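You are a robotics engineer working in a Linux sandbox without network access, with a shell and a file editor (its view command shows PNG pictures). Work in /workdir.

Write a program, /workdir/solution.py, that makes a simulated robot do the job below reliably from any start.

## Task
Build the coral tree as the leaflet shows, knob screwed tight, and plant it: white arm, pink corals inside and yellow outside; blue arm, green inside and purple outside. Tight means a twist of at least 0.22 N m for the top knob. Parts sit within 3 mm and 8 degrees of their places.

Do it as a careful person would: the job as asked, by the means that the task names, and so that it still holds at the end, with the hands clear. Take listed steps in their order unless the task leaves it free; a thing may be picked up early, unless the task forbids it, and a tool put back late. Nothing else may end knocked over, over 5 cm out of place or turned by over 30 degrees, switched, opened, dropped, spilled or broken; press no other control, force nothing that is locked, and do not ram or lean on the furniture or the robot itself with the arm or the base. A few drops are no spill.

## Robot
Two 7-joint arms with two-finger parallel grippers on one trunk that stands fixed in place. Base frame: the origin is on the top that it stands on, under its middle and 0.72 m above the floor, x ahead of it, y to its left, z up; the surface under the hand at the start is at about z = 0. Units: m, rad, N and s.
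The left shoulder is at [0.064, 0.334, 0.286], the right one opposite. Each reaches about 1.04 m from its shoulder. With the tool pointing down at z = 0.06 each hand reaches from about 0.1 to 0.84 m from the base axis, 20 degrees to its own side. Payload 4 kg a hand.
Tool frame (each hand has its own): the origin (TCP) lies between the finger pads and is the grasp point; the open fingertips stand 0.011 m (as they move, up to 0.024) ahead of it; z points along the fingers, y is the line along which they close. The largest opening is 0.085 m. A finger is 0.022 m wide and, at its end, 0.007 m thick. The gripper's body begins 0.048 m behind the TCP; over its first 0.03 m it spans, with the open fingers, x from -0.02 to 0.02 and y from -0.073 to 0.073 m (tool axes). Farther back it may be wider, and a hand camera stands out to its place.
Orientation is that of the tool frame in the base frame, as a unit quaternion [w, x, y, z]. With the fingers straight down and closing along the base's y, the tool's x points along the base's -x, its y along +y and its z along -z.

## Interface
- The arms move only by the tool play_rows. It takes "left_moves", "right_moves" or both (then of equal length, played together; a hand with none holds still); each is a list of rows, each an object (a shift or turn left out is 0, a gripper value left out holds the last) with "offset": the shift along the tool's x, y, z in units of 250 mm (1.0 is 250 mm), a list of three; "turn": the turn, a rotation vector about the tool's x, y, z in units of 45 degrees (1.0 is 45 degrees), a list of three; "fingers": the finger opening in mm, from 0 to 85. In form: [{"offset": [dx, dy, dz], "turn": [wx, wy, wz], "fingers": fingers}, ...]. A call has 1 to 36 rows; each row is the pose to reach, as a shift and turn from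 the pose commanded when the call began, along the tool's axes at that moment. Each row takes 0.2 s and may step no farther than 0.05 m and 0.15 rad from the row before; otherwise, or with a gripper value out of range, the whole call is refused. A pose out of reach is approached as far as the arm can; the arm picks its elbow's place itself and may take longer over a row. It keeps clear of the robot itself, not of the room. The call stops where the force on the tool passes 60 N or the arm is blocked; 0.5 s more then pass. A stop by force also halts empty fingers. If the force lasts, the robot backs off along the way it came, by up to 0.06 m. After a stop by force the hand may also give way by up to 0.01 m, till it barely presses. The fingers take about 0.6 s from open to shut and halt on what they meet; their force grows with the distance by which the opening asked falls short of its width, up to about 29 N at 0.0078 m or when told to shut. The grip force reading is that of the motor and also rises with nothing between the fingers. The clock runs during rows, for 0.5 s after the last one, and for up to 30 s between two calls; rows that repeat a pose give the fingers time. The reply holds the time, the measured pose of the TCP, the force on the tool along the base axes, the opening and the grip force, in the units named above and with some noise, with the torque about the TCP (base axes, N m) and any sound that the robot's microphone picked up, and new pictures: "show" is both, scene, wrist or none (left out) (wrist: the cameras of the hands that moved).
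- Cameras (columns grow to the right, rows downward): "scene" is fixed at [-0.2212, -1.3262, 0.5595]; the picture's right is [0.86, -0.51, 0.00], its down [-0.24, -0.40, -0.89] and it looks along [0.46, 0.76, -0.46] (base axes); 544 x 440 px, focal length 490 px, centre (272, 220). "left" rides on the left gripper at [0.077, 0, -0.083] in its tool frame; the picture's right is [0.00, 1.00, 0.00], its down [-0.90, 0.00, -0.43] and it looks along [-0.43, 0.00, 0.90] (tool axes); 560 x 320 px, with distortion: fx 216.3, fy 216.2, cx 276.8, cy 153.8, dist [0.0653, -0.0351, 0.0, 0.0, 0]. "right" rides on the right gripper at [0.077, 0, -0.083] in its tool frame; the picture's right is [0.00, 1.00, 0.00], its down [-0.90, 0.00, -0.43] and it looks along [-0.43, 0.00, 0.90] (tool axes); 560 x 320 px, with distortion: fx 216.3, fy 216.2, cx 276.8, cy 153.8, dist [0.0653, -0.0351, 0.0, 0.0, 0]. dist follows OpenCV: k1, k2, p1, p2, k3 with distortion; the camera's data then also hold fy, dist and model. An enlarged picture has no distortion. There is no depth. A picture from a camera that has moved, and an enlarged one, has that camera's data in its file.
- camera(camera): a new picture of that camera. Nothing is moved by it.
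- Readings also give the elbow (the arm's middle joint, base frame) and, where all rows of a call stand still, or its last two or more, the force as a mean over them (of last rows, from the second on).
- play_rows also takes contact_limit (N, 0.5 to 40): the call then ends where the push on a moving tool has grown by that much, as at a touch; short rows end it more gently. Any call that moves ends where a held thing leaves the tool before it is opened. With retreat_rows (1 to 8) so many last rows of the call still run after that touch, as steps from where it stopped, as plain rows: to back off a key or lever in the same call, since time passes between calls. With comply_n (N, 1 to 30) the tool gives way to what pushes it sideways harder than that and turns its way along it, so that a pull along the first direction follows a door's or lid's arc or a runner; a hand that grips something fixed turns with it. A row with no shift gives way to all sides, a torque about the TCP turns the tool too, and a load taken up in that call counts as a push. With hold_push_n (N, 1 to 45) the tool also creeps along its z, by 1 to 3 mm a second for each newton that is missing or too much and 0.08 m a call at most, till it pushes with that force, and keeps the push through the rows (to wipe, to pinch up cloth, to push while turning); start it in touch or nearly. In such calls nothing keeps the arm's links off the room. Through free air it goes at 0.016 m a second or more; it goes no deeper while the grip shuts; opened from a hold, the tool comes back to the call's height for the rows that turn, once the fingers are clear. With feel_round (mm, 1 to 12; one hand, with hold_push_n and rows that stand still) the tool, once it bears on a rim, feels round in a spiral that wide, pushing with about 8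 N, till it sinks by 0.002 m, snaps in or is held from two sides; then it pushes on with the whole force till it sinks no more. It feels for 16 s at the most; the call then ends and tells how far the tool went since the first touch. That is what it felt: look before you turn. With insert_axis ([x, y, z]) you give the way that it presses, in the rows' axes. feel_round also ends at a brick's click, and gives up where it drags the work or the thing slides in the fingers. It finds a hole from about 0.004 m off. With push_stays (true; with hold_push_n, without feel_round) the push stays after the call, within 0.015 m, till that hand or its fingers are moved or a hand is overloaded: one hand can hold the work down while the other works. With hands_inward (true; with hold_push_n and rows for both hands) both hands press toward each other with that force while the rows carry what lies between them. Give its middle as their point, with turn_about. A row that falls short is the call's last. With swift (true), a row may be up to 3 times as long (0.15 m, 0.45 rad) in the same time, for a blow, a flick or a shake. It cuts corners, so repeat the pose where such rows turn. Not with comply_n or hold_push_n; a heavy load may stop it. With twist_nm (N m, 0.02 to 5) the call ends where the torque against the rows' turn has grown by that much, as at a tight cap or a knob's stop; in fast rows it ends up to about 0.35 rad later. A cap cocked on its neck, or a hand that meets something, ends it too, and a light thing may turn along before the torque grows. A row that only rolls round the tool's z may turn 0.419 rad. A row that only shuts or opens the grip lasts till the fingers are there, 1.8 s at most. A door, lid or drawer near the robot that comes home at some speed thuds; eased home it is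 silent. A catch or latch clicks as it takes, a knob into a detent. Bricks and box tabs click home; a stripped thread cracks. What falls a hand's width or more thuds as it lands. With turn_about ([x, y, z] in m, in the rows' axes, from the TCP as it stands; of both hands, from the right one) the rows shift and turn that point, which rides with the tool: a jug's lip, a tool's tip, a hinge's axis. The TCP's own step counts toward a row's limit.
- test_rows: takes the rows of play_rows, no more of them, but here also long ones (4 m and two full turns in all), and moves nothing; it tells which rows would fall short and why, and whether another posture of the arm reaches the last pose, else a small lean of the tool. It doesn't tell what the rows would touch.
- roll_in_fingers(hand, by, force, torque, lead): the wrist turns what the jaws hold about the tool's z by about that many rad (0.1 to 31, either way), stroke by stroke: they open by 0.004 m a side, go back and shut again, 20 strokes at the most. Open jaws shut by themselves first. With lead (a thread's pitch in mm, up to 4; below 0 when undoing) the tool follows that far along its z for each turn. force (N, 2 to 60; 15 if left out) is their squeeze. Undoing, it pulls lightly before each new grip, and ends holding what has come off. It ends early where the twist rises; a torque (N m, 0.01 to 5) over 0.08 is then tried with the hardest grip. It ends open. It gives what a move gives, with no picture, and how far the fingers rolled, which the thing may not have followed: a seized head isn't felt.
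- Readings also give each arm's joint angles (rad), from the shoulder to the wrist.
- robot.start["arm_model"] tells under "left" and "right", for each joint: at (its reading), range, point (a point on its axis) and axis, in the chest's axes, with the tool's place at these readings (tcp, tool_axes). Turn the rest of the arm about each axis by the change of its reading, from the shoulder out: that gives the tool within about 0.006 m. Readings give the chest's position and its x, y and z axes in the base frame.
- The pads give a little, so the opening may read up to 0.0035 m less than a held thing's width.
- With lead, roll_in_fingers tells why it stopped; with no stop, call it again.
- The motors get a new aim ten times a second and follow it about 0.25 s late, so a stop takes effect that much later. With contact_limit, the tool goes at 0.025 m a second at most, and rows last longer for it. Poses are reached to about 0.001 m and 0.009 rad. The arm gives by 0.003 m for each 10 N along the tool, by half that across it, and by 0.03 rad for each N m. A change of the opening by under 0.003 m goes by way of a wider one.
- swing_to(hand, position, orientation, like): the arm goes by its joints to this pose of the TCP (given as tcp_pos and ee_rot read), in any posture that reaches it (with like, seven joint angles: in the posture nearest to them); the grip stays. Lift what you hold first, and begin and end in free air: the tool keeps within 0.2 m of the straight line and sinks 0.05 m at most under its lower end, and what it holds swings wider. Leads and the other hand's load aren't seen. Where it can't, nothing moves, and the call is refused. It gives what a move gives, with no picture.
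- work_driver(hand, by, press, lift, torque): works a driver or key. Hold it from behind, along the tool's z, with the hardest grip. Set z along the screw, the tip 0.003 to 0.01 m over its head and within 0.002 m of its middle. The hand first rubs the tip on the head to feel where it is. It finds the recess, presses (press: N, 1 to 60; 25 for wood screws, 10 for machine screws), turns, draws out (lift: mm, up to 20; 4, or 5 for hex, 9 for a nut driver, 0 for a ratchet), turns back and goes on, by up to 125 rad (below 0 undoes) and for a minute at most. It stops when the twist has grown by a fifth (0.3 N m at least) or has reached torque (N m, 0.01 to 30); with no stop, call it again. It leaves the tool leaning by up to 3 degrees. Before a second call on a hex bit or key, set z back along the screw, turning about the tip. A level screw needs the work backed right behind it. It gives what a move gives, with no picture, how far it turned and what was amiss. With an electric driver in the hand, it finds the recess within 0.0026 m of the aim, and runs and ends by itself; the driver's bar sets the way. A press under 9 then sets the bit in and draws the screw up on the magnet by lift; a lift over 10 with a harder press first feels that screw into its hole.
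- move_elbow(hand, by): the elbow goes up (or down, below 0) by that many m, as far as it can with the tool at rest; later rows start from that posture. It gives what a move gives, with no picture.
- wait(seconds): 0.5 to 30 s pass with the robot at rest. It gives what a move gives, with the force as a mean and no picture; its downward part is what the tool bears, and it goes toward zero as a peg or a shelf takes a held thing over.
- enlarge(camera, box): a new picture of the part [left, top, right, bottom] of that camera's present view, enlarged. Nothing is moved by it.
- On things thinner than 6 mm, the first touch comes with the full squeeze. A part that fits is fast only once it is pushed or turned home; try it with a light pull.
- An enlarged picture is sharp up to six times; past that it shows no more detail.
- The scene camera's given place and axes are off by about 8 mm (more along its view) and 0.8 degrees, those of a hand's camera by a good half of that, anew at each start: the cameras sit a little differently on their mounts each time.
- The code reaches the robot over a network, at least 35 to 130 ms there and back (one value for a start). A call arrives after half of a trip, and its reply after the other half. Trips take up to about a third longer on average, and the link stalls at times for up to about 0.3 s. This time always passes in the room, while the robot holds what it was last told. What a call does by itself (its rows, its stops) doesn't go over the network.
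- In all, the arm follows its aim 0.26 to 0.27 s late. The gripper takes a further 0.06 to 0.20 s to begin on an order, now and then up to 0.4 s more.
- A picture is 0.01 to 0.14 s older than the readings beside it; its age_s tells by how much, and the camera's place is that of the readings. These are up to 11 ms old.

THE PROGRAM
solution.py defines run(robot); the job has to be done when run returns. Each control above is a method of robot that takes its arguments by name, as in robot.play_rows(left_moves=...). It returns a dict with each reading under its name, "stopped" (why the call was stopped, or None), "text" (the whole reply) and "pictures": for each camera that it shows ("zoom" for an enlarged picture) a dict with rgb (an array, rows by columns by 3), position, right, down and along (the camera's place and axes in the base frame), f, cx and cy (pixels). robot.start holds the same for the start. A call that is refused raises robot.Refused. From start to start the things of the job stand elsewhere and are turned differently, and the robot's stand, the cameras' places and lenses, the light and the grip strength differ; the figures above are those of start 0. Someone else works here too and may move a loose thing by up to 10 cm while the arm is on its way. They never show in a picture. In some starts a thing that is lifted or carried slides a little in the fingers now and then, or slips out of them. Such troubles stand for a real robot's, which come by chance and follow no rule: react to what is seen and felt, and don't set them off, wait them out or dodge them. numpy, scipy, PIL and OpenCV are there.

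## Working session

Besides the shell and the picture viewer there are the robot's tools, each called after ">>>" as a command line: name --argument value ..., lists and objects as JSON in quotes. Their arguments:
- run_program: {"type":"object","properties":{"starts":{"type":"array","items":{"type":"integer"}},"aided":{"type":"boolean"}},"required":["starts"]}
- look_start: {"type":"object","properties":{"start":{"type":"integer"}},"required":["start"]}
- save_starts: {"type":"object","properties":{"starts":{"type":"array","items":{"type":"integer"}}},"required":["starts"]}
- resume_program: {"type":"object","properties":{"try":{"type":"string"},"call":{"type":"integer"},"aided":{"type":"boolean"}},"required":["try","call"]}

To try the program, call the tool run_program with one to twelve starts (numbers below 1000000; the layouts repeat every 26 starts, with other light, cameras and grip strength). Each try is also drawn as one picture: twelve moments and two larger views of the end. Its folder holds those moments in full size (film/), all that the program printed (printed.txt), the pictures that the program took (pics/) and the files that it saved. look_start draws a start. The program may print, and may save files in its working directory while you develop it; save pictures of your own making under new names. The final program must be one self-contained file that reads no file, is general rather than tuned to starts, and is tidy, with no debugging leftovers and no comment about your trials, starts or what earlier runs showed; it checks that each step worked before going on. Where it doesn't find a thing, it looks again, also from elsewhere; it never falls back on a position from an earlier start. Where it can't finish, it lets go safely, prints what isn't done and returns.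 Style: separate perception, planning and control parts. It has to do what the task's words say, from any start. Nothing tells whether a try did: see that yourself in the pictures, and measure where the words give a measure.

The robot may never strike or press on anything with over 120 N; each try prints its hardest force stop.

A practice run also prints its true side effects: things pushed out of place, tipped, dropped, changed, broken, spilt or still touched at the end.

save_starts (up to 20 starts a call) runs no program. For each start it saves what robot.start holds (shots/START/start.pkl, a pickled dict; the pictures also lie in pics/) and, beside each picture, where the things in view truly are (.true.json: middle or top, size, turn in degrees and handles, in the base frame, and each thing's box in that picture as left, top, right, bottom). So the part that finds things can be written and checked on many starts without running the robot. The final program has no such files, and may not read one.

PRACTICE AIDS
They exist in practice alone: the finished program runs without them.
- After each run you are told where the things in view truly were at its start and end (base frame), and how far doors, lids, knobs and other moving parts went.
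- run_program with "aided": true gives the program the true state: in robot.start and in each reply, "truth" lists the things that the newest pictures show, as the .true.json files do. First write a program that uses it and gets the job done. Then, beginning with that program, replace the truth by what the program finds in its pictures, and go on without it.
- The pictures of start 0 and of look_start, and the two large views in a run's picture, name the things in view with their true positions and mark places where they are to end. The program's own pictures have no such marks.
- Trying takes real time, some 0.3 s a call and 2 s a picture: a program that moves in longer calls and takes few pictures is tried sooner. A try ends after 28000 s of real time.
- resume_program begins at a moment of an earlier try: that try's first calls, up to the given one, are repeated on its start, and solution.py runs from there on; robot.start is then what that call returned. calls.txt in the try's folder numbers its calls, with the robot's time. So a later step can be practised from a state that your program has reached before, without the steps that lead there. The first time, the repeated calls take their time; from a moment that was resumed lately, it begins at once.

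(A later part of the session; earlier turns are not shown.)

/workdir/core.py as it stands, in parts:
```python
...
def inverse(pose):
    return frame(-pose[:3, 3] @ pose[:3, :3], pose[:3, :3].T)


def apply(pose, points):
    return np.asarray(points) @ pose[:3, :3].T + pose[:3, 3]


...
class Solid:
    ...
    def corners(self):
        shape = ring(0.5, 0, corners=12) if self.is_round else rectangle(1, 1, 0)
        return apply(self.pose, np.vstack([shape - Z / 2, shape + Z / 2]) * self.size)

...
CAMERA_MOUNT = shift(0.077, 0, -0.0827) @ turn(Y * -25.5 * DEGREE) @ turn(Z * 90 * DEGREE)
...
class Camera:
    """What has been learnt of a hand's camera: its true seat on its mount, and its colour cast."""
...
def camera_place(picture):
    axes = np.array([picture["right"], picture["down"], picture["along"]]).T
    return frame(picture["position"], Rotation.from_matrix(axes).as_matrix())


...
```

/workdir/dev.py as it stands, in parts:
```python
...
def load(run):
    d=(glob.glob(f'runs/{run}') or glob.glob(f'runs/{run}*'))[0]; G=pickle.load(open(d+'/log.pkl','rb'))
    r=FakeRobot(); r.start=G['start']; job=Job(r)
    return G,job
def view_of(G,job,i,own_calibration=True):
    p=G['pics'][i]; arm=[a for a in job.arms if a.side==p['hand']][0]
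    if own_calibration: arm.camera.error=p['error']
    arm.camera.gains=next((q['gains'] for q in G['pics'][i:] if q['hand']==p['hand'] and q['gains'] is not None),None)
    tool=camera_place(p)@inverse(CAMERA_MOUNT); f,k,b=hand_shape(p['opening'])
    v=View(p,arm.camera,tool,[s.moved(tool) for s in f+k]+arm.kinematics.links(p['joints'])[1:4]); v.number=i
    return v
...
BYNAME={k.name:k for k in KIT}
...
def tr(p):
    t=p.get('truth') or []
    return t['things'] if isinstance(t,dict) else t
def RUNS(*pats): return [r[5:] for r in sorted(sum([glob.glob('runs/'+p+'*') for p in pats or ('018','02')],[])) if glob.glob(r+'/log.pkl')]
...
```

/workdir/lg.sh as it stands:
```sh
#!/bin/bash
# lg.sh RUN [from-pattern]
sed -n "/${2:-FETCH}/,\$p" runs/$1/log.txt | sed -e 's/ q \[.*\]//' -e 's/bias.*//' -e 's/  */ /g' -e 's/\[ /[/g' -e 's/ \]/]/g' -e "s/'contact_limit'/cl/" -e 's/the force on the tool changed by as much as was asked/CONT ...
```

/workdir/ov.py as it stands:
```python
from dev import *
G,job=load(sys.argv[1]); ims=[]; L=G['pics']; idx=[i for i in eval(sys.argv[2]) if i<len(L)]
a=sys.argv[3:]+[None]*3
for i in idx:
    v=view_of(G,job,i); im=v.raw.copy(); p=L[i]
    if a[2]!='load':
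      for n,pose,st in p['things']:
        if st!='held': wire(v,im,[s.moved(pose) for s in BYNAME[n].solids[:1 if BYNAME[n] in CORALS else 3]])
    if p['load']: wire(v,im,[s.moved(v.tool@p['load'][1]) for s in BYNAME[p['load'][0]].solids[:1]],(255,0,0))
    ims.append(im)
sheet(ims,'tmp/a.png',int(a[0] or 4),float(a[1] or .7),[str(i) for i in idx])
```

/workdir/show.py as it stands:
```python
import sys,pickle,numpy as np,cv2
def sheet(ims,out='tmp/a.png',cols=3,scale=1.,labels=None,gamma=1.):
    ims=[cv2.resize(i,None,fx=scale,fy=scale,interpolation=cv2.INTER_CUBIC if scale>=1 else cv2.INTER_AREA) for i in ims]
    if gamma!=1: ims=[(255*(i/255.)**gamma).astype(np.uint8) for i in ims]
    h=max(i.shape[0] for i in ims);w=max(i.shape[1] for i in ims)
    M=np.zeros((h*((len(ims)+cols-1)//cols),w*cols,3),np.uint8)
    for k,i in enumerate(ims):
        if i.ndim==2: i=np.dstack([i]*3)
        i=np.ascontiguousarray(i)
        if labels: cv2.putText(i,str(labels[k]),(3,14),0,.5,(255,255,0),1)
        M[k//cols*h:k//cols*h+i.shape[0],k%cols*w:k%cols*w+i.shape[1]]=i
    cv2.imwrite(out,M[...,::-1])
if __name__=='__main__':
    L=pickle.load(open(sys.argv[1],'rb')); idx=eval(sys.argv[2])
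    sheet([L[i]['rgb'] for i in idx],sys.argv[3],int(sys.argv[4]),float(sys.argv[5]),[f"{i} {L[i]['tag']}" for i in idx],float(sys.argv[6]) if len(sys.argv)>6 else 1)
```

```bash
cd /workdir && for s in 15 16; do grep -E "candidates|seen|LOST|FETCH|!!" runs/023_start$s/log.txt | sed -e 's/  */ /g' -e 's/ tool .* rot/ rot/' | head -$((s==15?22:50)) | cut -c1-150 | grep -v -E "seen (long|short|ball|top|numb|white|blue)"; echo; done; python ov.py 023_start15 "range(1,7)" 3 1
```

```text
 24.2 candidates stand 0.7s [(0.52, '[ 292.7 -481.9 0. ] yaw 90.3')]
 56.3 candidates blue arm 0.7s [(0.86, '[ 305.4 -814.5 0. ] yaw 171.3'), (0.4, '[ 330.5 -818.2 0. ] yaw 171.3')]
 56.3 candidates white arm 1.0s [(0.85, '[ 372.4 -919.9 0. ] yaw 171.2')]
 56.3 candidates number tag 0.9s [(0.75, '[ 423.7 -712.3 0. ] yaw 14.5')]
 56.3 candidates top knob 0.2s [(0.7, '[ 282.9 -309.7 0. ] yaw -10.3')]
 56.3 candidates tray 1.1s [(0.61, '[ 379.4 -152. 0. ] yaw 169.8'), (0.26, '[324.8 302.3 0. ] yaw 90.4'), (0.22, '[ 373.8 -118.3 0. ] yaw 3.8'), (0.17
 56.3 candidates ballast weight 3.0s [(0.86, '[ 208.5 -328.6 0. ] yaw -13.7'), (0.83, '[ 410.5 -384.4 0. ] yaw 147.0'), (0.44, '[ 225. -333.4 0. ] yaw
 56.3 candidates long collar 1.5s [(0.86, '[ 325.8 -674.7 0. ] yaw 6.9'), (0.8, '[ 227.3 -670.8 0. ] yaw -2.5'), (0.34, '[ 301.1 -678.7 0. ] yaw 10.6'
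 56.3 candidates short collar 1.2s [(0.67, '[ 308. -725. 0.] yaw 86.5'), (0.34, '[357.2 -84.2 0. ] yaw 6.3'), (0.33, '[ 522.9 -1171.3 0. ] yaw 26.2'),
 85.9 seen tray sight2 q 0.55 sight 0.97 col 0.86 d [-1.21 -0.35 0. ] rot [-0.04 0. 0.08]
 85.9 FETCH ballast weight right tilt -12 off -0 gap 11 cost 0.93 (pick 0.30) from [ 410.5 -384.4 0. ] yaw 147.0 lean 0.0 to [ 293. -553.9 12. ] yaw 0
 112.9 seen stand sight1 q 0.32 sight 0.37 col 0.77 d [-1.3 1.28 0. ] rot [-0.04 0. -0.18]
 126.1 seen stand sight2 q 0.34 sight 0.96 col 0.51 d [-2.22 1.06 0. ] rot [ 0.07 0. -0.15]
 126.1 LOST stand

 24.3 candidates stand 0.3s []
 27.9 candidates stand 0.3s [(0.6, '[ 283.1 -535.9 0. ] yaw 89.9')]
 58.9 candidates blue arm 2.4s [(0.94, '[ 211.4 -797. 0. ] yaw 176.5'), (0.41, '[ 235.8 -798.5 0. ] yaw 176.6'), (0.19, '[ 41.5 -787.3 0. ] yaw -3.2')
 58.9 candidates white arm 3.4s [(0.96, '[ 340.3 -886.3 0. ] yaw 172.3'), (0.39, '[ 498.8 -907.7 0. ] yaw 172.3'), (0.37, '[495.1 245.1 0. ] yaw 89.9'
 58.9 candidates number tag 2.7s [(0.96, '[ 437.9 -686.9 0. ] yaw 92.4')]
 58.9 candidates top knob 1.6s [(0.87, '[ 276.7 -368.5 0. ] yaw -0.5'), (0.24, '[333.9 373.8 0. ] yaw -7.7')]
 58.9 candidates tray 3.1s [(0.86, '[ 276.3 -184.6 0. ] yaw -6.2'), (0.58, '[ 256.3 -182.4 0. ] yaw 174.1'), (0.42, '[ 223.7 -126.8 0. ] yaw 83.7'), (
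 58.9 candidates ballast weight 3.9s [(0.95, '[ 403.6 -339.9 0. ] yaw -8.7'), (0.92, '[ 169.6 -364.3 0. ] yaw -169.9'), (0.4, '[ 325.8 -654.8 0. ] yaw
 58.9 candidates long collar 1.6s [(0.9, '[ 275.8 -692.6 0. ] yaw 20.7'), (0.8, '[ 187.4 -725.9 0. ] yaw -11.7'), (0.33, '[ 299.4 -683.1 0. ] yaw 22.4
 58.9 candidates short collar 1.4s [(0.89, '[ 337.9 -669.4 0. ] yaw -10.3'), (0.4, '[371. 206.6 0. ] yaw -14.2'), (0.35, '[342.4 475.8 0. ] yaw -2.2')
 92.1 seen tray sight2 q 0.48 sight 0.96 col 0.92 d [-2.44 -0.08 0. ] rot [ 0.02 -0. -0.05]
 92.1 FETCH ballast weight right tilt -12 off -0 gap 11 cost 0.58 (pick 0.00) from [ 403.6 -339.9 0. ] yaw -8.7 lean 0.0 to [ 290.4 -592.6 12. ] yaw -
 113.4 seen stand sight1 q 0.88 sight 0.36 col 0.92 d [-0.25 0.04 0. ] rot [-0. 0. -0.02]
 124.1 FETCH ballast weight right tilt -30 off -6 gap 11 cost 9.29 (pick 1.72) from [ 169.6 -364.3 0. ] yaw -169.9 lean 0.0 to [ 140. -444.7 0. ] yaw 
 162.7 FETCH ballast weight right tilt -30 off -6 gap 11 cost 5.69 (pick 0.07) from [ 140. -444.7 0. ] yaw 120.0 lean 0.0 to [ 380. -324.7 0. ] yaw 10
 192.1 FETCH ballast weight left tilt -22 off 0 gap 11 cost 4.06 (pick 0.69) from [ 380. -324.7 0. ] yaw 105.0 lean 0.0 to [ 290.3 -448.5 12. ] yaw 0.
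 253.1 !! refused: it found no way there; nothing moved
 253.1 swing #104 l [ 374.9 -325.5 102.4] yaw -165.2 lean 157.9 err [ 0. 0.3 -0.9] F [ 0.3 0.6 -6. ] M [0.02 0. 0.02] op 60.1 q [ 1.28 1.27 -0.01 0.36
 253.1 !! refused: it found no way there; nothing moved
 253.1 swing #104 l [ 374.9 -325.5 102.4] yaw -165.2 lean 157.9 err [ 0. 0.3 -0.9] F [ 0.3 0.6 -6. ] M [0.02 0. 0.02] op 60.1 q [ 1.28 1.27 -0.01 0.36
 256.9 !! refused: it found no way there; nothing moved
 256.9 swing #107 l [ 375.3 -278.3 206.2] yaw -165.2 lean 158.0 err [ 0.4 -0.8 -0.2] F [-0.5 -0.8 -4.5] M [ 0.01 0.05 -0.01] op 60.1 q [ 1.25 1.01 -0.
 267.1 !! refused: it found no way there; nothing moved
 267.1 swing #109 l [ 316.6 -371.9 193.9] yaw 4.4 lean 165.9 err [-0.3 0.5 -0.2] F [-0.1 0. -5.8] M [0.01 0. 0.01] op 60.1 q [ 1.23 1.02 0.01 0.58 0.0
 270.9 !! refused: it found no way there; nothing moved
 270.9 swing #112 l [ 316. -324.3 338.8] yaw 4.5 lean 166.0 err [-0.6 -0.4 0.9] F [-0.4 -0.1 -4. ] M [0.03 0. 0.01] op 60.1 q [ 1.21 0.89 0.01 0.4 0.0
 282.8 seen stand sight1 q 0.96 sight 0.38 col 1.00 d [-1.83 2.37 0. ] rot [-0.03 -0. -0.07]
 288.5 seen stand sight1 q 0.98 sight 0.38 col 1.00 d [-1.73 2.66 0. ] rot [-0.03 -0. -0.08]
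 346.7 seen stand sight2 q 0.96 sight 1.00 col 0.97 d [ 0.15 -1.09 0. ] rot [-0.18 0. 0.38]
 346.7 FETCH long collar right tilt -48 off 12 gap 11 cost 1.67 (pick 0.35) from [ 276. -692.2 0. ] yaw 21.3 lean 0.0 to [ 290.5 -521.6 12. ] yaw -0.4
 370.6 seen stand sight1 q 0.00 sight 0.21 col 0.00 d [0.5 0. 0. ] rot [ 3.78 -0.02 3.4 ]
 389.8 seen stand sight2 q 0.84 sight 0.97 col 0.90 d [0.43 0.04 0. ] rot [-0. 0. 0.04]
```

View /workdir/tmp/a.png

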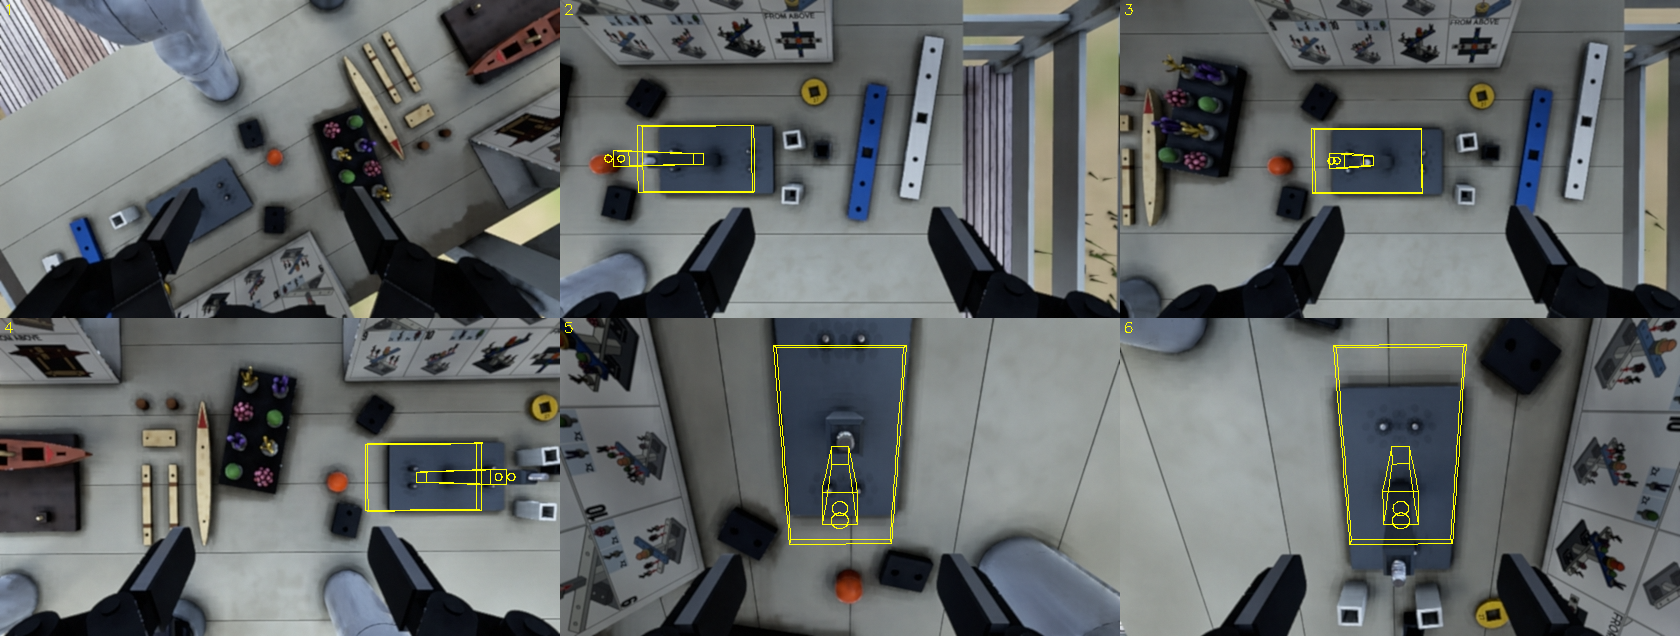

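```bash
cd /workdir && ./lg.sh 023_start16 "346.7 FETCH" 200 | sed -e 's/err \[[^]]*\] //' -e 's/ M \[[^]]*\]//' | grep -v -E "seen (short|ball|top|numb|white|blue)|reviewed" | head -64; echo; ./lg.sh 023_start21 "FETCH blue" 150 | sed -e 's/err \[[^]]*\] //' -e 's/ M \[[^]]*\]//' | sed -n '9,18p'
```

```text
 346.7 FETCH long collar right tilt -48 off 12 gap 11 cost 1.67 (pick 0.35) from [276. -692.2 0.] yaw 21.3 lean 0.0 to [290.5 -521.6 12.] yaw -0.4 lean 0.0
 348.2 play 1 #143 r [325.6 -520.8 327.2] yaw -179.9 lean 155.0 F [-0.1 0.8 -0.1] op 52.9 
 358.6 swing #144 r [288.2 -687.8 126.4] yaw 21.3 lean 131.9 F [0.3 0.1 -0.1] op 52.9 
 358.6 pic 31 attempt/_fetch/fetch 
 358.6 seen long collar sight1 q 0.93 sight 1.00 col 0.91 d [0.17 0.04 0.] tool [0.12 0.03 -0.13] rot [0.09 -0. 0.08]
 359.8 play 2 #146 r [287.7 -687.5 126.] yaw 21.3 lean 131.9 F [0.3 0.4 0.6] op 52.9 
 363.8 play 17 {cl: 5} #147 r [287.1 -687.8 45.9] yaw 21.3 lean 131.9 F [-0.5 0.2 -0.1] op 52.9 
 363.8 pic 32 attempt/_fetch/fetch 
 363.8 seen long collar is_at_hand q 0.83 sight 0.60 col 0.32 d [-2.19 -2.7 0.] tool [-2.02 1.72 2.25] rot [-4.97 0. -4.46]
 365.7 play 1 #149 r [287.5 -688. 46.1] yaw 21.3 lean 131.9 F [-0.6 0.7 -0.6] op 29.7 
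 366.9 play 3 #150 r [287. -687.5 65.6] yaw 21.4 lean 131.9 F [-0.1 -0.2 -0.2] op 29.7 
 368.2 play 3 #151 r [287.1 -687.5 126.6] yaw 21.3 lean 131.9 F [0. 1.2 -1.6] op 29.7 
 370.6 swing #152 r [303. -521. 266.3] yaw -0.4 lean 132.0 F [0.9 0.4 0.1] op 29.7 
 370.6 pic 33 attempt/deliver/check_aim 
 370.6 seen stand sight1 q 0.00 sight 0.21 col 0.00 d [0.5 0. 0.] tool [0.33 -0. -0.37] rot [3.78 -0.02 3.4]
 376.1 swing #154 r [422.7 -581.9 321.3] yaw 59.8 lean 175.3 F [0. -0.4 0.1] op 29.7 
 377.9 play 2 #155 r [423. -582.6 282.3] yaw 60.0 lean 175.0 F [-0.1 0.3 -0.7] op 29.7 
 377.9 pic 34 eview/inspect/glance/look_at 
 389.8 swing #157 r [308.3 -491.4 327.8] yaw -120.0 lean 154.9 F [-0.7 0.3 0.5] op 29.7 
 389.8 pic 35 eview/inspect/glance/look_at 
 389.8 seen stand sight2 q 0.84 sight 0.97 col 0.90 d [0.43 0.04 0.] tool [0.25 0.35 0.02] rot [-0. 0. 0.04]
 389.8 seen long collar sight1 q 0.83 sight 0.76 col 0.99 d [-0.24 0.12 0.] tool [0.02 0.26 0.01] rot [-0.1 0. 0.21]
 397.9 swing #159 r [302.8 -521.7 267.2] yaw -0.7 lean 131.9 F [0.2 0.4 -0.7] op 29.7 
 397.9 pic 36 attempt/deliver/check_aim 
 397.9 seen stand sight1 q 0.00 sight 0.23 col 0.00 d [0.01 0.53 0.] tool [0. -0.53 -0.] rot [6.94 -0.02 6.23]
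 399.1 play 2 #161 r [303.2 -521.7 266.7] yaw -0.8 lean 132.0 F [-0.1 0.4 0.] op 29.7 
 400.7 play 5 {cl: 8} #162 r [303.5 -521.7 243.8] yaw -0.7 lean 131.9 F [-0.1 0.1 -0.5] op 29.7 
 402.9 play 19 {cl: 8} #163 r [303.8 -522.1 234.5] yaw -0.8 lean 132.0 F [0.3 0.3 1.1] op 29.7 stopped in row 8 (right hand): CONTACT; the commanded pose now lies
 408.5 text: ['the right tool went since the first touch: [0.0026, 0.0013, -0.0166]']
 408.5 play 2 {'hold_push_n': 8, 'feel_round': 4} #164 r [306.4 -520.6 218.] yaw -0.8 lean 131.8 F [0.5 -1. 0.9] op 29.7 stopped in row 2 (right hand): it sank and bea
 409.8 play 7 {cl: 8} #165 r [306.7 -520.5 218.] yaw -0.8 lean 131.9 F [0.5 -0.4 1.7] op 29.7 stopped in row 3 (right hand): CONTACT; the commanded pose now lies 
 418.8 text: ['the right tool went since the first touch: [0.004, -0.0018, -0.016]']
 418.8 play 2 {'hold_push_n': 8, 'feel_round': 4} #166 r [310.7 -522.4 201.6] yaw 0.3 lean 131.9 F [-0.3 0.1 1.2] op 29.7 stopped in row 2 (right hand): it sank and
 419.9 play 27 {cl: 8} #167 r [310.6 -522.5 200.9] yaw 0.3 lean 132.1 F [-1.1 -0.5 -1.1] op 29.7 stopped in row 2 (right hand): CONTACT; the commanded pose now 
 437.5 text: ['the right tool went since the first touch: [-0.0018, 0.0017, -0.0063]']
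 437.5 play 2 {'hold_push_n': 8, 'feel_round': 4} #168 r [309. -520.5 194.6] yaw 4.1 lean 132.5 F [-2.5 -3.6 8.] op 29.7 the arm fell short
 439.5 play 3 #169 r [309.9 -518.8 211.6] yaw 4.4 lean 132.4 F [2.5 -0.9 -0.7] op 29.7 
 440.7 play 3 #170 r [309.1 -518.6 262.5] yaw 4.7 lean 132.1 F [-0.1 -0.3 -0.5] op 29.7 
 440.7 !! deliver Mishap('the long collar does not go into its place')
 442.1 play 2 #171 r [309.8 -517.7 299.4] yaw 5.4 lean 131.9 F [-0.4 -0.3 -0.3] op 29.7 
 446.4 swing #172 r [130.9 -632.8 145.7] yaw -135.4 lean 131.7 F [0.4 0.2 -0.2] op 29.7 
 447.6 play 3 #173 r [130.9 -633.8 104.9] yaw -135.2 lean 131.8 F [0.2 -0.3 -0.2] op 29.7 
 447.6 pic 37 set_aside/deliver/check_aim 
 448.8 play 2 #175 r [131. -633.4 106.7] yaw -135.1 lean 132.0 F [-0.9 0.4 0.2] op 29.7 
 451.4 play 10 {cl: 8} #176 r [131.3 -633. 57.2] yaw -135.0 lean 131.8 F [0.3 0.5 0.5] op 29.7 
 453.3 play 6 {cl: 8} #177 r [131.5 -633.2 51.8] yaw -135.1 lean 131.9 F [0.4 -0.2 0.6] op 29.7 stopped in row 6 (right hand): CONTACT; the commanded pose now lies 
 454.9 play 1 #178 r [131.5 -633.2 51.8] yaw -135.1 lean 131.9 F [-0.1 0.8 -0.5] op 41.7 
 456.3 play 4 #179 r [130.9 -633.2 72.2] yaw -135.1 lean 131.9 F [-0.3 -0.5 0.5] op 41.7 
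 457.7 play 4 #180 r [131.8 -633. 131.6] yaw -135.1 lean 131.9 F [0.6 -0.1 -0.5] op 41.7 
 466.8 swing #181 r [109.2 -642.5 192.7] yaw 29.8 lean 154.8 F [0.3 0.2 -0.3] op 41.7 
 466.8 pic 38 eview/inspect/glance/look_at 
 481.2 swing #183 r [169.9 -607.2 192.3] yaw -149.9 lean 155.1 F [-0.4 0.7 -0.3] op 41.7 
 481.2 pic 39 eview/inspect/glance/look_at 
 481.2 seen long collar sight2 q 0.98 sight 1.00 col 0.99 d [4.52 4.58 0.] tool [5.61 -1.73 2.64] rot [0.07 -0. -0.16]
 481.2 seen long collar sight2 q 0.91 sight 1.00 col 1.00 d [-0.1 -0.35 0.] tool [-0.24 0.26 -0.11] rot [0.07 -0. -0.16]
 481.2 FETCH long collar right tilt -48 off 12 gap 11 cost 1.75 (pick 0.35) from [144.5 -620.1 0.] yaw -134.8 lean 0.0 to [290.9 -521.6 12.] yaw -90.5 lean 0.0
 482.6 play 1 #185 r [170.3 -607.2 192.8] yaw -150.0 lean 154.7 F [-0.2 0.5 -0.9] op 51.7 
 488.8 swing #186 r [135.9 -628.7 125.9] yaw -134.9 lean 131.9 F [0.6 0.3 0.1] op 51.7 
 488.8 pic 40 attempt/_fetch/fetch 
 488.8 seen long collar sight1 q 0.94 sight 1.00 col 0.92 d [-0.42 -0.38 0.] tool [0.38 0.03 -0.42] rot [-0.21 -0. -0.19]
 489.9 play 2 #188 r [135.3 -629.2 125.7] yaw -134.4 lean 132.1 F [0.2 0.5 -0.1] op 51.7 
 493.9 play 17 {cl: 5} #189 r [134.6 -629.4 45.9] yaw -134.4 lean 132.0 F [0.1 -0.3 0.5] op 51.7 
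 493.9 pic 41 attempt/_fetch/fetch 
 493.9 seen long collar is_at_hand q 0.68 sight 0.92 col 0.36 d [2.13 2.22 0.] tool [-2.06 0.04 2.28] rot [-0.39 -0. -0.35]

 373.8 seen blue arm is_at_hand q 0.94 sight 0.68 col 1.00 d [-0.28 0.07 0.] tool [-0.28 -0.05 0.06] rot [0.02 -0. 0.07]
 376.0 play 1 #173 r [296.1 -408.3 27.1] yaw -3.1 lean 168.0 F [-0.6 0.6 0.3] op 36.0 
 377.2 play 3 #174 r [295.7 -408.6 46.5] yaw -3.1 lean 168.1 F [0.1 -0.2 -1.2] op 36.0 
 379.1 LOST blue arm
 380.3 play 1 #176 r [295.5 -408.7 106.8] yaw -3.3 lean 167.8 F [0.1 -0.5 0.] op 47.4 
 380.3 DROP #176 r [295.5 -408.7 106.8] yaw -3.3 lean 167.8 F [0.1 -0.5 0.] op 47.4 None
 380.3 !! play Mishap('the blue arm has slipped out of the fingers')
 380.3 !! fetch Mishap('the blue arm has slipped out of the fingers')
 380.3 candidates blue arm 0.0s []
 382.0 play 5 #177 r [294.4 -409.1 265.8] yaw -3.3 lean 168.0 F [0.2 0. -1.] op 47.4 
```

```bash
cd /workdir && ./lg.sh 023_start16 "493.9 pic" 200 | sed -e 's/err \[[^]]*\] //' -e 's/ M \[[^]]*\]//' | grep -v -E "seen (short|ball|top|numb|white|blue)|reviewed" | head -22; python ov.py 023_start16 "[32,33,36,37,41,42]" 3 1 load
```

```text
(no output)
```

View /workdir/tmp/a.png

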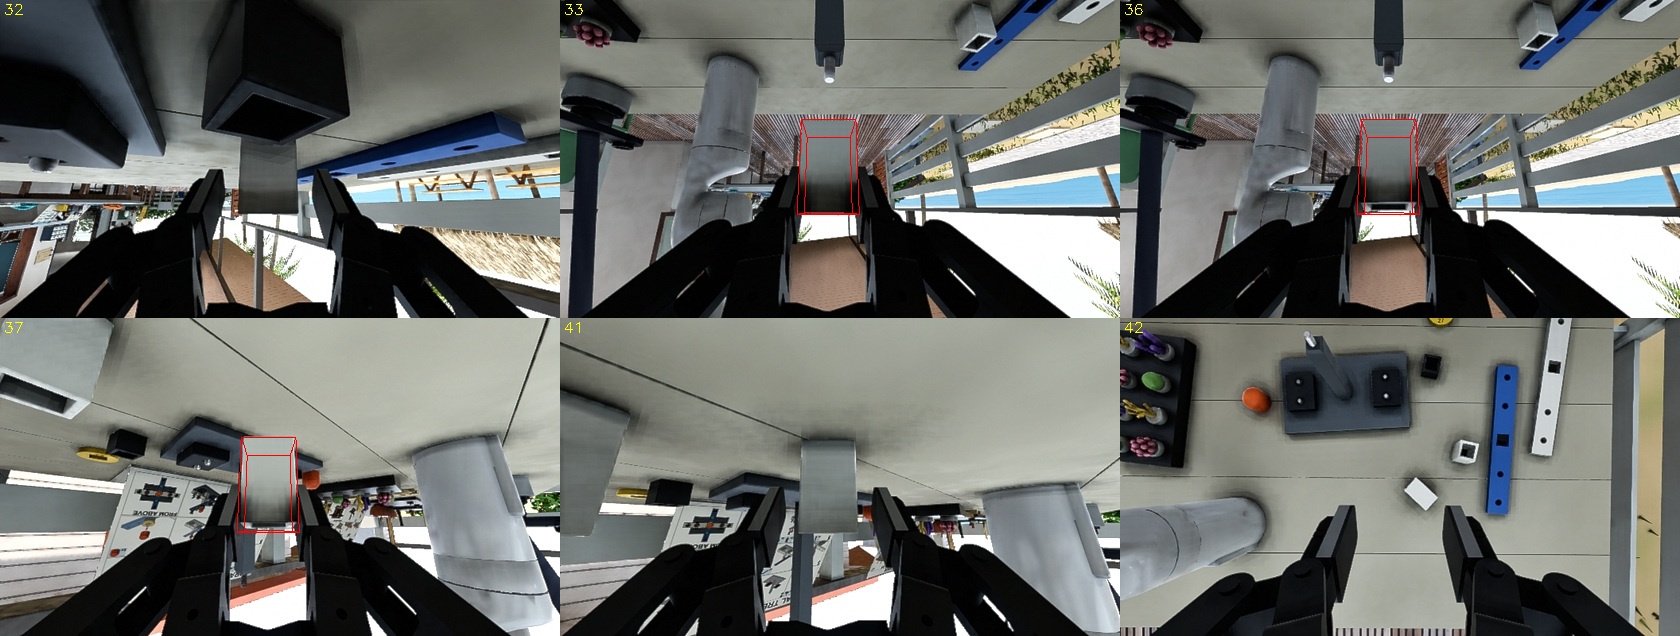

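```bash
cd /workdir && cat > t32.py <<'E'
from dev import *
D=[]
for run in RUNS('018','020','023'):
    G,job=load(run); out=[]
    for i,p in enumerate(G['pics']):
        if not p['load']: continue
        kind=BYNAME[p['load'][0]]; tool=camera_place(p)@inverse(CAMERA_MOUNT); mid=apply(tool@p['load'][1],Z*(kind.corners[:,2].max()+kind.corners[:,2].min())/2)
        c=[t for t in tr(p) if t['name']==kind.name and np.linalg.norm(t['centre']-mid)<.03]
        if not c: continue
        d=(c[0]['centre']-mid); dt=d@tool[:3,:3]*1e3
        v=view_of(G,job,i); v.camera=Camera(); v.camera.error=p['error']; v.camera.gains=p['gains']; v.rgb=None; D.append((run,i,v,kind.name,p['load'][1],dt,c[0]['tilt']))
        if np.hypot(dt[0],dt[2])>2.2 and 'check_aim' in p['tag']: out.append('%d %s t%.0f x%.1f z%.1f tilt %d'%(i,kind.name[:4],math.degrees(math.asin(p['load'][1][0,2])),dt[0],dt[2],c[0]['tilt']))
    print(run,' | '.join(out))
pickle.dump(D,open('tmp/held.pkl','wb')); print(len(D))
E
python t32.py
```

```text
018_start10 
018_start12 
018_start6 
018_start9 
020_start11 54 pink t-12 x-2.3 z-1.1 tilt 1
020_start14 56 gree t-0 x-2.8 z-0.5 tilt 0 | 58 gree t-0 x-2.7 z0.2 tilt 0 | 60 purp t-0 x-2.6 z-0.7 tilt 0
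020_start4 
020_start5 28 long t-48 x1.4 z3.4 tilt 3
020_start7 
020_start8 59 shor t22 x-4.4 z-1.9 tilt 0 | 88 gree t-30 x2.5 z1.5 tilt 0 | 91 purp t-12 x0.9 z-2.7 tilt 1
023_start13 63 gree t-30 x-3.3 z1.6 tilt 1 | 67 purp t-12 x3.0 z-0.8 tilt 1 | 71 purp t-22 x2.0 z-1.6 tilt 1
023_start15 14 ball t-12 x-2.7 z0.7 tilt 0
023_start16 36 long t-48 x-1.5 z6.8 tilt 9 | 37 long t-48 x-0.2 z6.2 tilt 6
023_start19 55 gree t-0 x-2.5 z-0.3 tilt 0 | 57 gree t0 x-2.9 z-0.5 tilt 0
023_start20 46 pink t-12 x-2.8 z0.0 tilt 1 | 50 yell t0 x2.3 z0.2 tilt 0 | 60 purp t0 x-2.4 z-0.3 tilt 0
023_start21 
289
```

```bash
cd /workdir && ls && wc -l src/*.py && cat src/7_job.py
```

```text
ba0.py
build.py
core.py
dev.py
dropx.py
ed.py
ev.sh
fit.py
lg.sh
logx.py
mkscenes.py
mock.py
mont.py
ov.py
pics
rect.py
rsurvey.py
runs
scenes
sh.py
shots
show.py
solution.py
src
st.py
start0
t1.py
t10.py
t11.py
t12.py
t13.py
t14.py
t15.py
t16.py
t17.py
t18.py
t19.py
t2.py
t20.py
t21.py
t22.py
t23.py
t24.py
t25.py
t26.py
t27.py
t28.py
t29.py
t3.py
t30.py
t31.py
t32.py
t4.py
t5.py
t6.py
t7.py
t8.py
t9.py
tmp
topview.py
xlib.py
   177 src/1_geometry.py
   224 src/2_kit.py
   456 src/3_perception.py
   306 src/4_scene.py
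   448 src/5_planning.py
   198 src/6_control.py
   319 src/7_job.py
  2128 total


class Pilot:
    """Brings one arm at a time through free air to where it is needed; the other one waits out of the way."""

    def __init__(self, planner):
        self.planner = planner

    def travel(self, arm, goal):
        for other in self.planner.arms:
            if other is not arm:
                self.park(other)
        arm.is_parked = False
        self.follow_route(arm, goal)

    def park(self, arm):
        if not arm.is_parked:
            self.follow_route(arm, self.planner.parking_pose(arm))
            arm.is_parked = True

    def follow_route(self, arm, goal):
        for floor in (0.25, 0.4) if self.planner.scene.lost() else (0.0, 0.2, 0.3, 0.4):
            route = self.planner.route(arm, goal, floor)
            if route is None:
                break
            up, postures, down = route
            for pose in up[1:]:
                arm.go(pose)
            if all(arm.swing_in_stages(posture) for posture in postures):
                for pose in down[1:]:
                    arm.go(pose)
                return
        raise Mishap("there is no clear way for the arm")


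# ======================================================================================
# The job
# ======================================================================================

OTHERS = (WEIGHT, LONG_COLLAR, SHORT_COLLAR)
SLANT = 42 * DEGREE     # of a view that is to show heights, or what lies under the tree


class Lookout:
    """Takes the cameras to where they can tell the scene what it lacks."""

    def __init__(self, planner, pilot):
        self.planner, self.pilot, self.scene, self.arms = planner, pilot, planner.scene, planner.arms

    def look_at(self, arm, point, away, radius, facing=None, slant=0.0):
        """A view from above of what lies within that radius of the point."""
        pose, _ = self.planner.viewpoint(arm, point, away, facing, slant)
        if pose is None:
            raise Mishap("there is no place to look from")
        self.pilot.travel(arm, pose)
        if arm.camera.gains is None:
            arm.photograph().balance()
        return arm.photograph(point + ring(radius, 0))

    def glance(self, point, away, radius, facing=None, slant=0.0):
        """Like look_at with the handier arm; gives a list, which is empty if no camera can get there."""
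        costs = {arm: self.planner.viewpoint(arm, point, away, facing, slant)[1] + 2 * arm.price for arm in self.arms}
        for arm in sorted(costs, key=costs.get):
            if costs[arm] < math.inf:
                with suppress(Mishap):
                    self.calibrate(arm)
                    return [self.look_at(arm, point, away, radius, facing, slant)]
        return []

    def inspect(self, point, radius, slant=0.0):
        """Close views, if it can be done with the hand turned both ways, so that errors cancel."""
        for away in (0.25, 0.45):
            for view in self.glance(point, away, radius, None, slant):
                return [view] + self.glance(point, away, radius, math.atan2(view.tool[1, 0], view.tool[0, 0]), slant)
        return []

    def calibrate(self, arm):
        """Calibrates the arm's camera, if that is still to be done, on the things that the other one has measured."""
        if arm.camera.is_calibrated:
            return
        near, far = sorted((thing.middle for thing in self.scene.things if thing.kind in (STAND, TRAY)),
                           key=lambda point: abs(point - arm.kinematics.shoulder)[1])
        shots = ((near, 0.26, 0.13, np.pi / 2), (near, 0.45, 0.3, np.pi), (near, 0.26, 0.13, -np.pi / 2),
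                 ((near + far) / 2, 0.42, 0.3, 0), (far, 0.36, 0.16, None))
        views = [self.look_at(arm, point, away, radius, facing) for point, away, radius, facing in shots
                 if self.planner.viewpoint(arm, point, away, facing)[0] is not None]
        arm.camera.is_calibrated = self.scene.calibrate(views, is_first=False)

    def survey(self):
        """Finds the leaflet and all things of the kit, and calibrates the first camera."""
        scene, arm, views = self.scene, self.arms[0], []
        for each in self.arms:
            each.move(shift(z=UNKNOWN_HEIGHT + 0.08 - each.pose[2, 3]) @ each.pose)
        for y in (-0.3, 0.1, -0.7, 0.4):
            views.append(self.look_at(arm, np.array([0.26, y, 0]), 0.48, 0.35, 0))
            scene.discover(views[-1:], [STAND], 0.5)
            if scene.all(STAND):
                break
        else:
            raise Mishap("the stand is not to be seen")
        stand = scene.all(STAND)[0]
        views += [self.look_at(arm, stand.middle + y * Y, 0.47, 0.26, np.pi) for y in (-0.28, 0.0, 0.28)]
        scene.note_leaflet(views[-3:])
        scene.fence()
        views += [self.look_at(arm, stand.middle + 0.08 * Z, 0.23, 0.115, facing) for facing in (np.pi / 2, -np.pi / 2)]
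        scene.calibrate(views)
        scene.note_leaflet(views[:-2])
        scene.discover(views[:-2], LANDMARKS)
        arm.camera.is_calibrated = scene.calibrate(views)
        scene.fence()
        scene.discover(views, OTHERS)
        for kind in LANDMARKS + OTHERS:
            while kind in scene.missing():
                scene.things.append(Thing(kind, self.hunt(kind, stand.middle, views)))
                scene.fence()
        views += self.review(scene.all(TRAY)[0])
        self.find_lost()
        scene.read_tray(views)

    def hunt(self, kind, around, views=(), is_anywhere=False):
        """The pose of a thing of this kind: looks in those views, around the point, and then all over the table."""
        ys = np.arange(-0.5, 0.6, 0.25) + self.scene.all(STAND)[0].middle[1]
        places = [(np.array([x, y, 0]), facing, 0.0) for y in ys for x, facing in ((0.12, 0), (0.38, np.pi))]
        places += [(around * (1, 1, 0), None, 0.0)] + [(around * (1, 1, 0), facing, SLANT) for facing in (1.5, -1.5)]
        places.sort(key=lambda place: np.linalg.norm(place[0] - around) + 0.2 * place[2])
        tried = []
        for views in itertools.chain([views], (self.glance(point, 0.45, 0.24, *how) for point, *how in places)):
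            for seen in self.scene.candidates(views, kind, is_anywhere)[:2]:
                middle = apply(seen.pose, kind.middle)
                if seen.quality > 0.3 and all(np.linalg.norm(middle - other) > 0.02 for other in tried):
                    tried.append(middle)
                    close = self.inspect(middle + Z * kind.corners[:, 2].max() / 2, kind.radius + 0.05)
                    for again in self.scene.candidates(close, kind, is_anywhere)[:1]:
                        if again.quality > (0.42 if seen.quality > 0.55 else 0.55):
                            return again.pose
        raise Mishap(f"the {kind.name} is not to be found")

    def trace(self, thing):
        """The pose of a lost thing. A part that was last above its seat has most likely slid down to it."""
        kind = thing.kind
        for base, place, _ in self.scene.seats(kind):
            seat = base.pose @ place
            *aside, above = (thing.pose - seat)[:3, 3]
            if math.hypot(*aside) < 0.01 and not kind.peg:
                views = self.inspect(thing.middle - Z * above / 2, max(above, kind.radius) + 0.04, SLANT)
                seen = views and self.scene.sight_above(views, kind, seat, max(above, 0.001))
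                if seen and seen.quality > 0.5:
                    return seen.pose
        return self.hunt(kind, thing.middle, is_anywhere=True)

    def find_lost(self):
        for thing in self.scene.lost():
            self.scene.settle(thing, self.trace(thing))

    def review(self, thing):
        """Looks from above whether the thing and those round it are where they should be. Gives the views."""
        top = np.r_[thing.root.middle[:2], max(solid.high[2] for solid in thing.root.solids)]
        views = self.inspect(top, 0.13)
        self.scene.review(views)
        return views


class Job:
    def __init__(self, robot):
        self.arms = [Arm(robot, side) for side in ("right", "left")]
        self.scene = Scene(TRUNK + [arm.kinematics.column for arm in self.arms])
        self.planner = Planner(self.scene, self.arms)
        self.pilot = Pilot(self.planner)
        self.lookout = Lookout(self.planner, self.pilot)
        self.is_tight = False

    def fetch(self, plan):
        """Takes the thing and lifts it."""
        arm, thing, grip, scene = plan.arm, plan.thing, plan.grip, self.scene
        self.lookout.calibrate(arm)
        arm.set_fingers(plan.pick.opening)
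        self.pilot.travel(arm, plan.pick.hover)
        views = [arm.photograph()]
        is_there = not scene.lacks(views, thing) if thing.kind.peg else scene.update(views, thing)
        pick = is_there and self.planner.pick(arm, self.planner.room(arm, [thing]), thing, grip)
        if not pick:
            raise Mishap(f"the {thing.kind.name} is not where it was")
        if pick.opening != plan.pick.opening:
            arm.set_fingers(pick.opening)
        arm.go(pick.hover)
        try:
            if arm.move(pick.grasp, CAREFUL, contact_limit=5):
                raise Mishap(f"the hand met something on its way to the {thing.kind.name}")
            if not (thing.kind.peg or scene.is_at_hand(arm.photograph(), thing)):
                raise Mishap(f"the {thing.kind.name} is not between the fingers")
            arm.set_fingers(0.0)
            if abs(arm.opening - grip.width) > 0.0035:
                raise Mishap(f"the fingers did not close on the {thing.kind.name}")
        except Mishap:
            arm.set_fingers(pick.opening)
            arm.move(pick.hover, 0.1)
            raise
        arm.load, arm.in_hand = thing, between_pads(thing.kind, inverse(arm.pose) @ thing.pose)
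        thing.state, thing.base = "held", None
        arm.go(shift(z=0.02) @ pick.grasp, 0.05)
        arm.go(pick.hover)

    def check_aim(self, arm, seat):
        """Looks from above the seat at the load and the seat. Gives whether the seat is where it should be."""
        kind, view = arm.load.kind, arm.photograph()
        if kind in ARMS:
            seen = locate_held(view, kind, arm.in_hand)
            if seen.quality < 0.4:
                raise Mishap(f"the {kind.name} has shifted in the fingers")
            arm.in_hand = inverse(view.tool) @ seen.pose
        if kind.peg:
            return self.scene.update_by_hole(view, seat.base, seat.place)
        return seat.base is None or self.scene.follow(view, seat.base)

    def deliver(self, arm, seat, turned):
        """Brings the arm's load into the seat and lets go of it there."""
        thing = arm.load

        def goal():
            return seat.pose @ turned @ inverse(arm.in_hand)

        for is_last in (seat.base is None, True):
            self.pilot.travel(arm, above_seat(goal(), seat))
            if self.check_aim(arm, seat) or is_last:
                arm.go(above_seat(goal(), seat))
                is_in, has_felt = arm.insert(goal(), seat.depth)
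                if is_in:
                    break
                arm.rise(above_seat(goal(), seat)[2, 3] - arm.pose[2, 3])
            if not is_last:
                self.lookout.review(seat.base)
            if is_last or not seat.base.stands:
                raise Mishap(f"the {thing.kind.name} does not go into its place")
        thing.pose, thing.base, arm.load = seat.pose @ turned, seat.base, None
        thing.state = "loose" if seat.base is None or seat.base.kind is TRAY else "fitted"
        opening = arm.opening + RELEASE
        if thing.kind is KNOB and seat.base:
            self.is_tight = arm.screw_tight(1.5 * TIGHT)
        arm.set_fingers(opening)
        arm.rise(max(seat.depth + 0.035, 0.08))
        if seat.base and has_felt:
            self.lookout.review(seat.base)
        if thing.is_toppled or not thing.stands:
            thing.lose()

    def set_aside(self, arm):
        """Puts down whatever the arm holds, at a free place if that can be done."""
        for seat in self.planner.free_places(arm.load, {}) if arm.load else ():
            turned = self.planner.put(arm, seat)
            if turned is not None:
                with suppress(Mishap):
                    self.deliver(arm, seat, turned)
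                break
        if arm.load:
            with suppress(Mishap):
                arm.put_down()

    def attempt(self, step):
        """Makes one transfer toward the step. After a mishap it frees the hand and looks how things stand."""
        self.lookout.find_lost()
        if step not in self.planner.open_steps():
            return
        plan = self.planner.plan(step)
        if not plan:
            raise Mishap(f"no hand can bring the {step.kind.name} to its place")
        try:
            self.fetch(plan)
            self.deliver(plan.arm, plan.seat, plan.turned)
        except Mishap:
            self.planner.failed.append(plan)
            self.set_aside(plan.arm)
            if plan.thing.stands:
                self.lookout.review(plan.thing)
            raise

    def carry_out(self, step):
        """Does one step of the leaflet."""
        troubles = []
        for _ in range(12):
            try:
                self.attempt(step)
            except Mishap as mishap:
                troubles.append(str(mishap))
                if troubles.count(str(mishap)) > 4:
                    raise
                print(f"Trying again, as {mishap}.")
            if step not in self.planner.open_steps():
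                return
        raise Mishap(f"the {step.kind.name} did not reach its place in many attempts")

    def build(self):
        self.lookout.survey()
        stand, tray = self.scene.all(STAND) + self.scene.all(TRAY)
        for _ in range(3):
            for step in self.planner.open_steps():
                self.carry_out(step)
                if step.kind is KNOB:
                    self.lookout.review(stand)
                    self.lookout.review(tray)
            self.lookout.review(stand)
            if not self.planner.open_steps():
                break

    def finish(self):
        """Takes the hands clear and tells what is left undone."""
        for arm in self.arms:
            with suppress(Mishap):
                self.pilot.park(arm)
        left = [step.kind.name for step in self.planner.open_steps()] + ["tightening the knob"] * (not self.is_tight)
        print("Not done: " + ", ".join(left) + "." if left else "The coral tree is built, tight and planted.")


def run(robot):
    job = Job(robot)
    try:
        job.build()
    except (Mishap, robot.Refused) as reason:
        print(f"Giving up, as {reason}.")
    job.finish()
```

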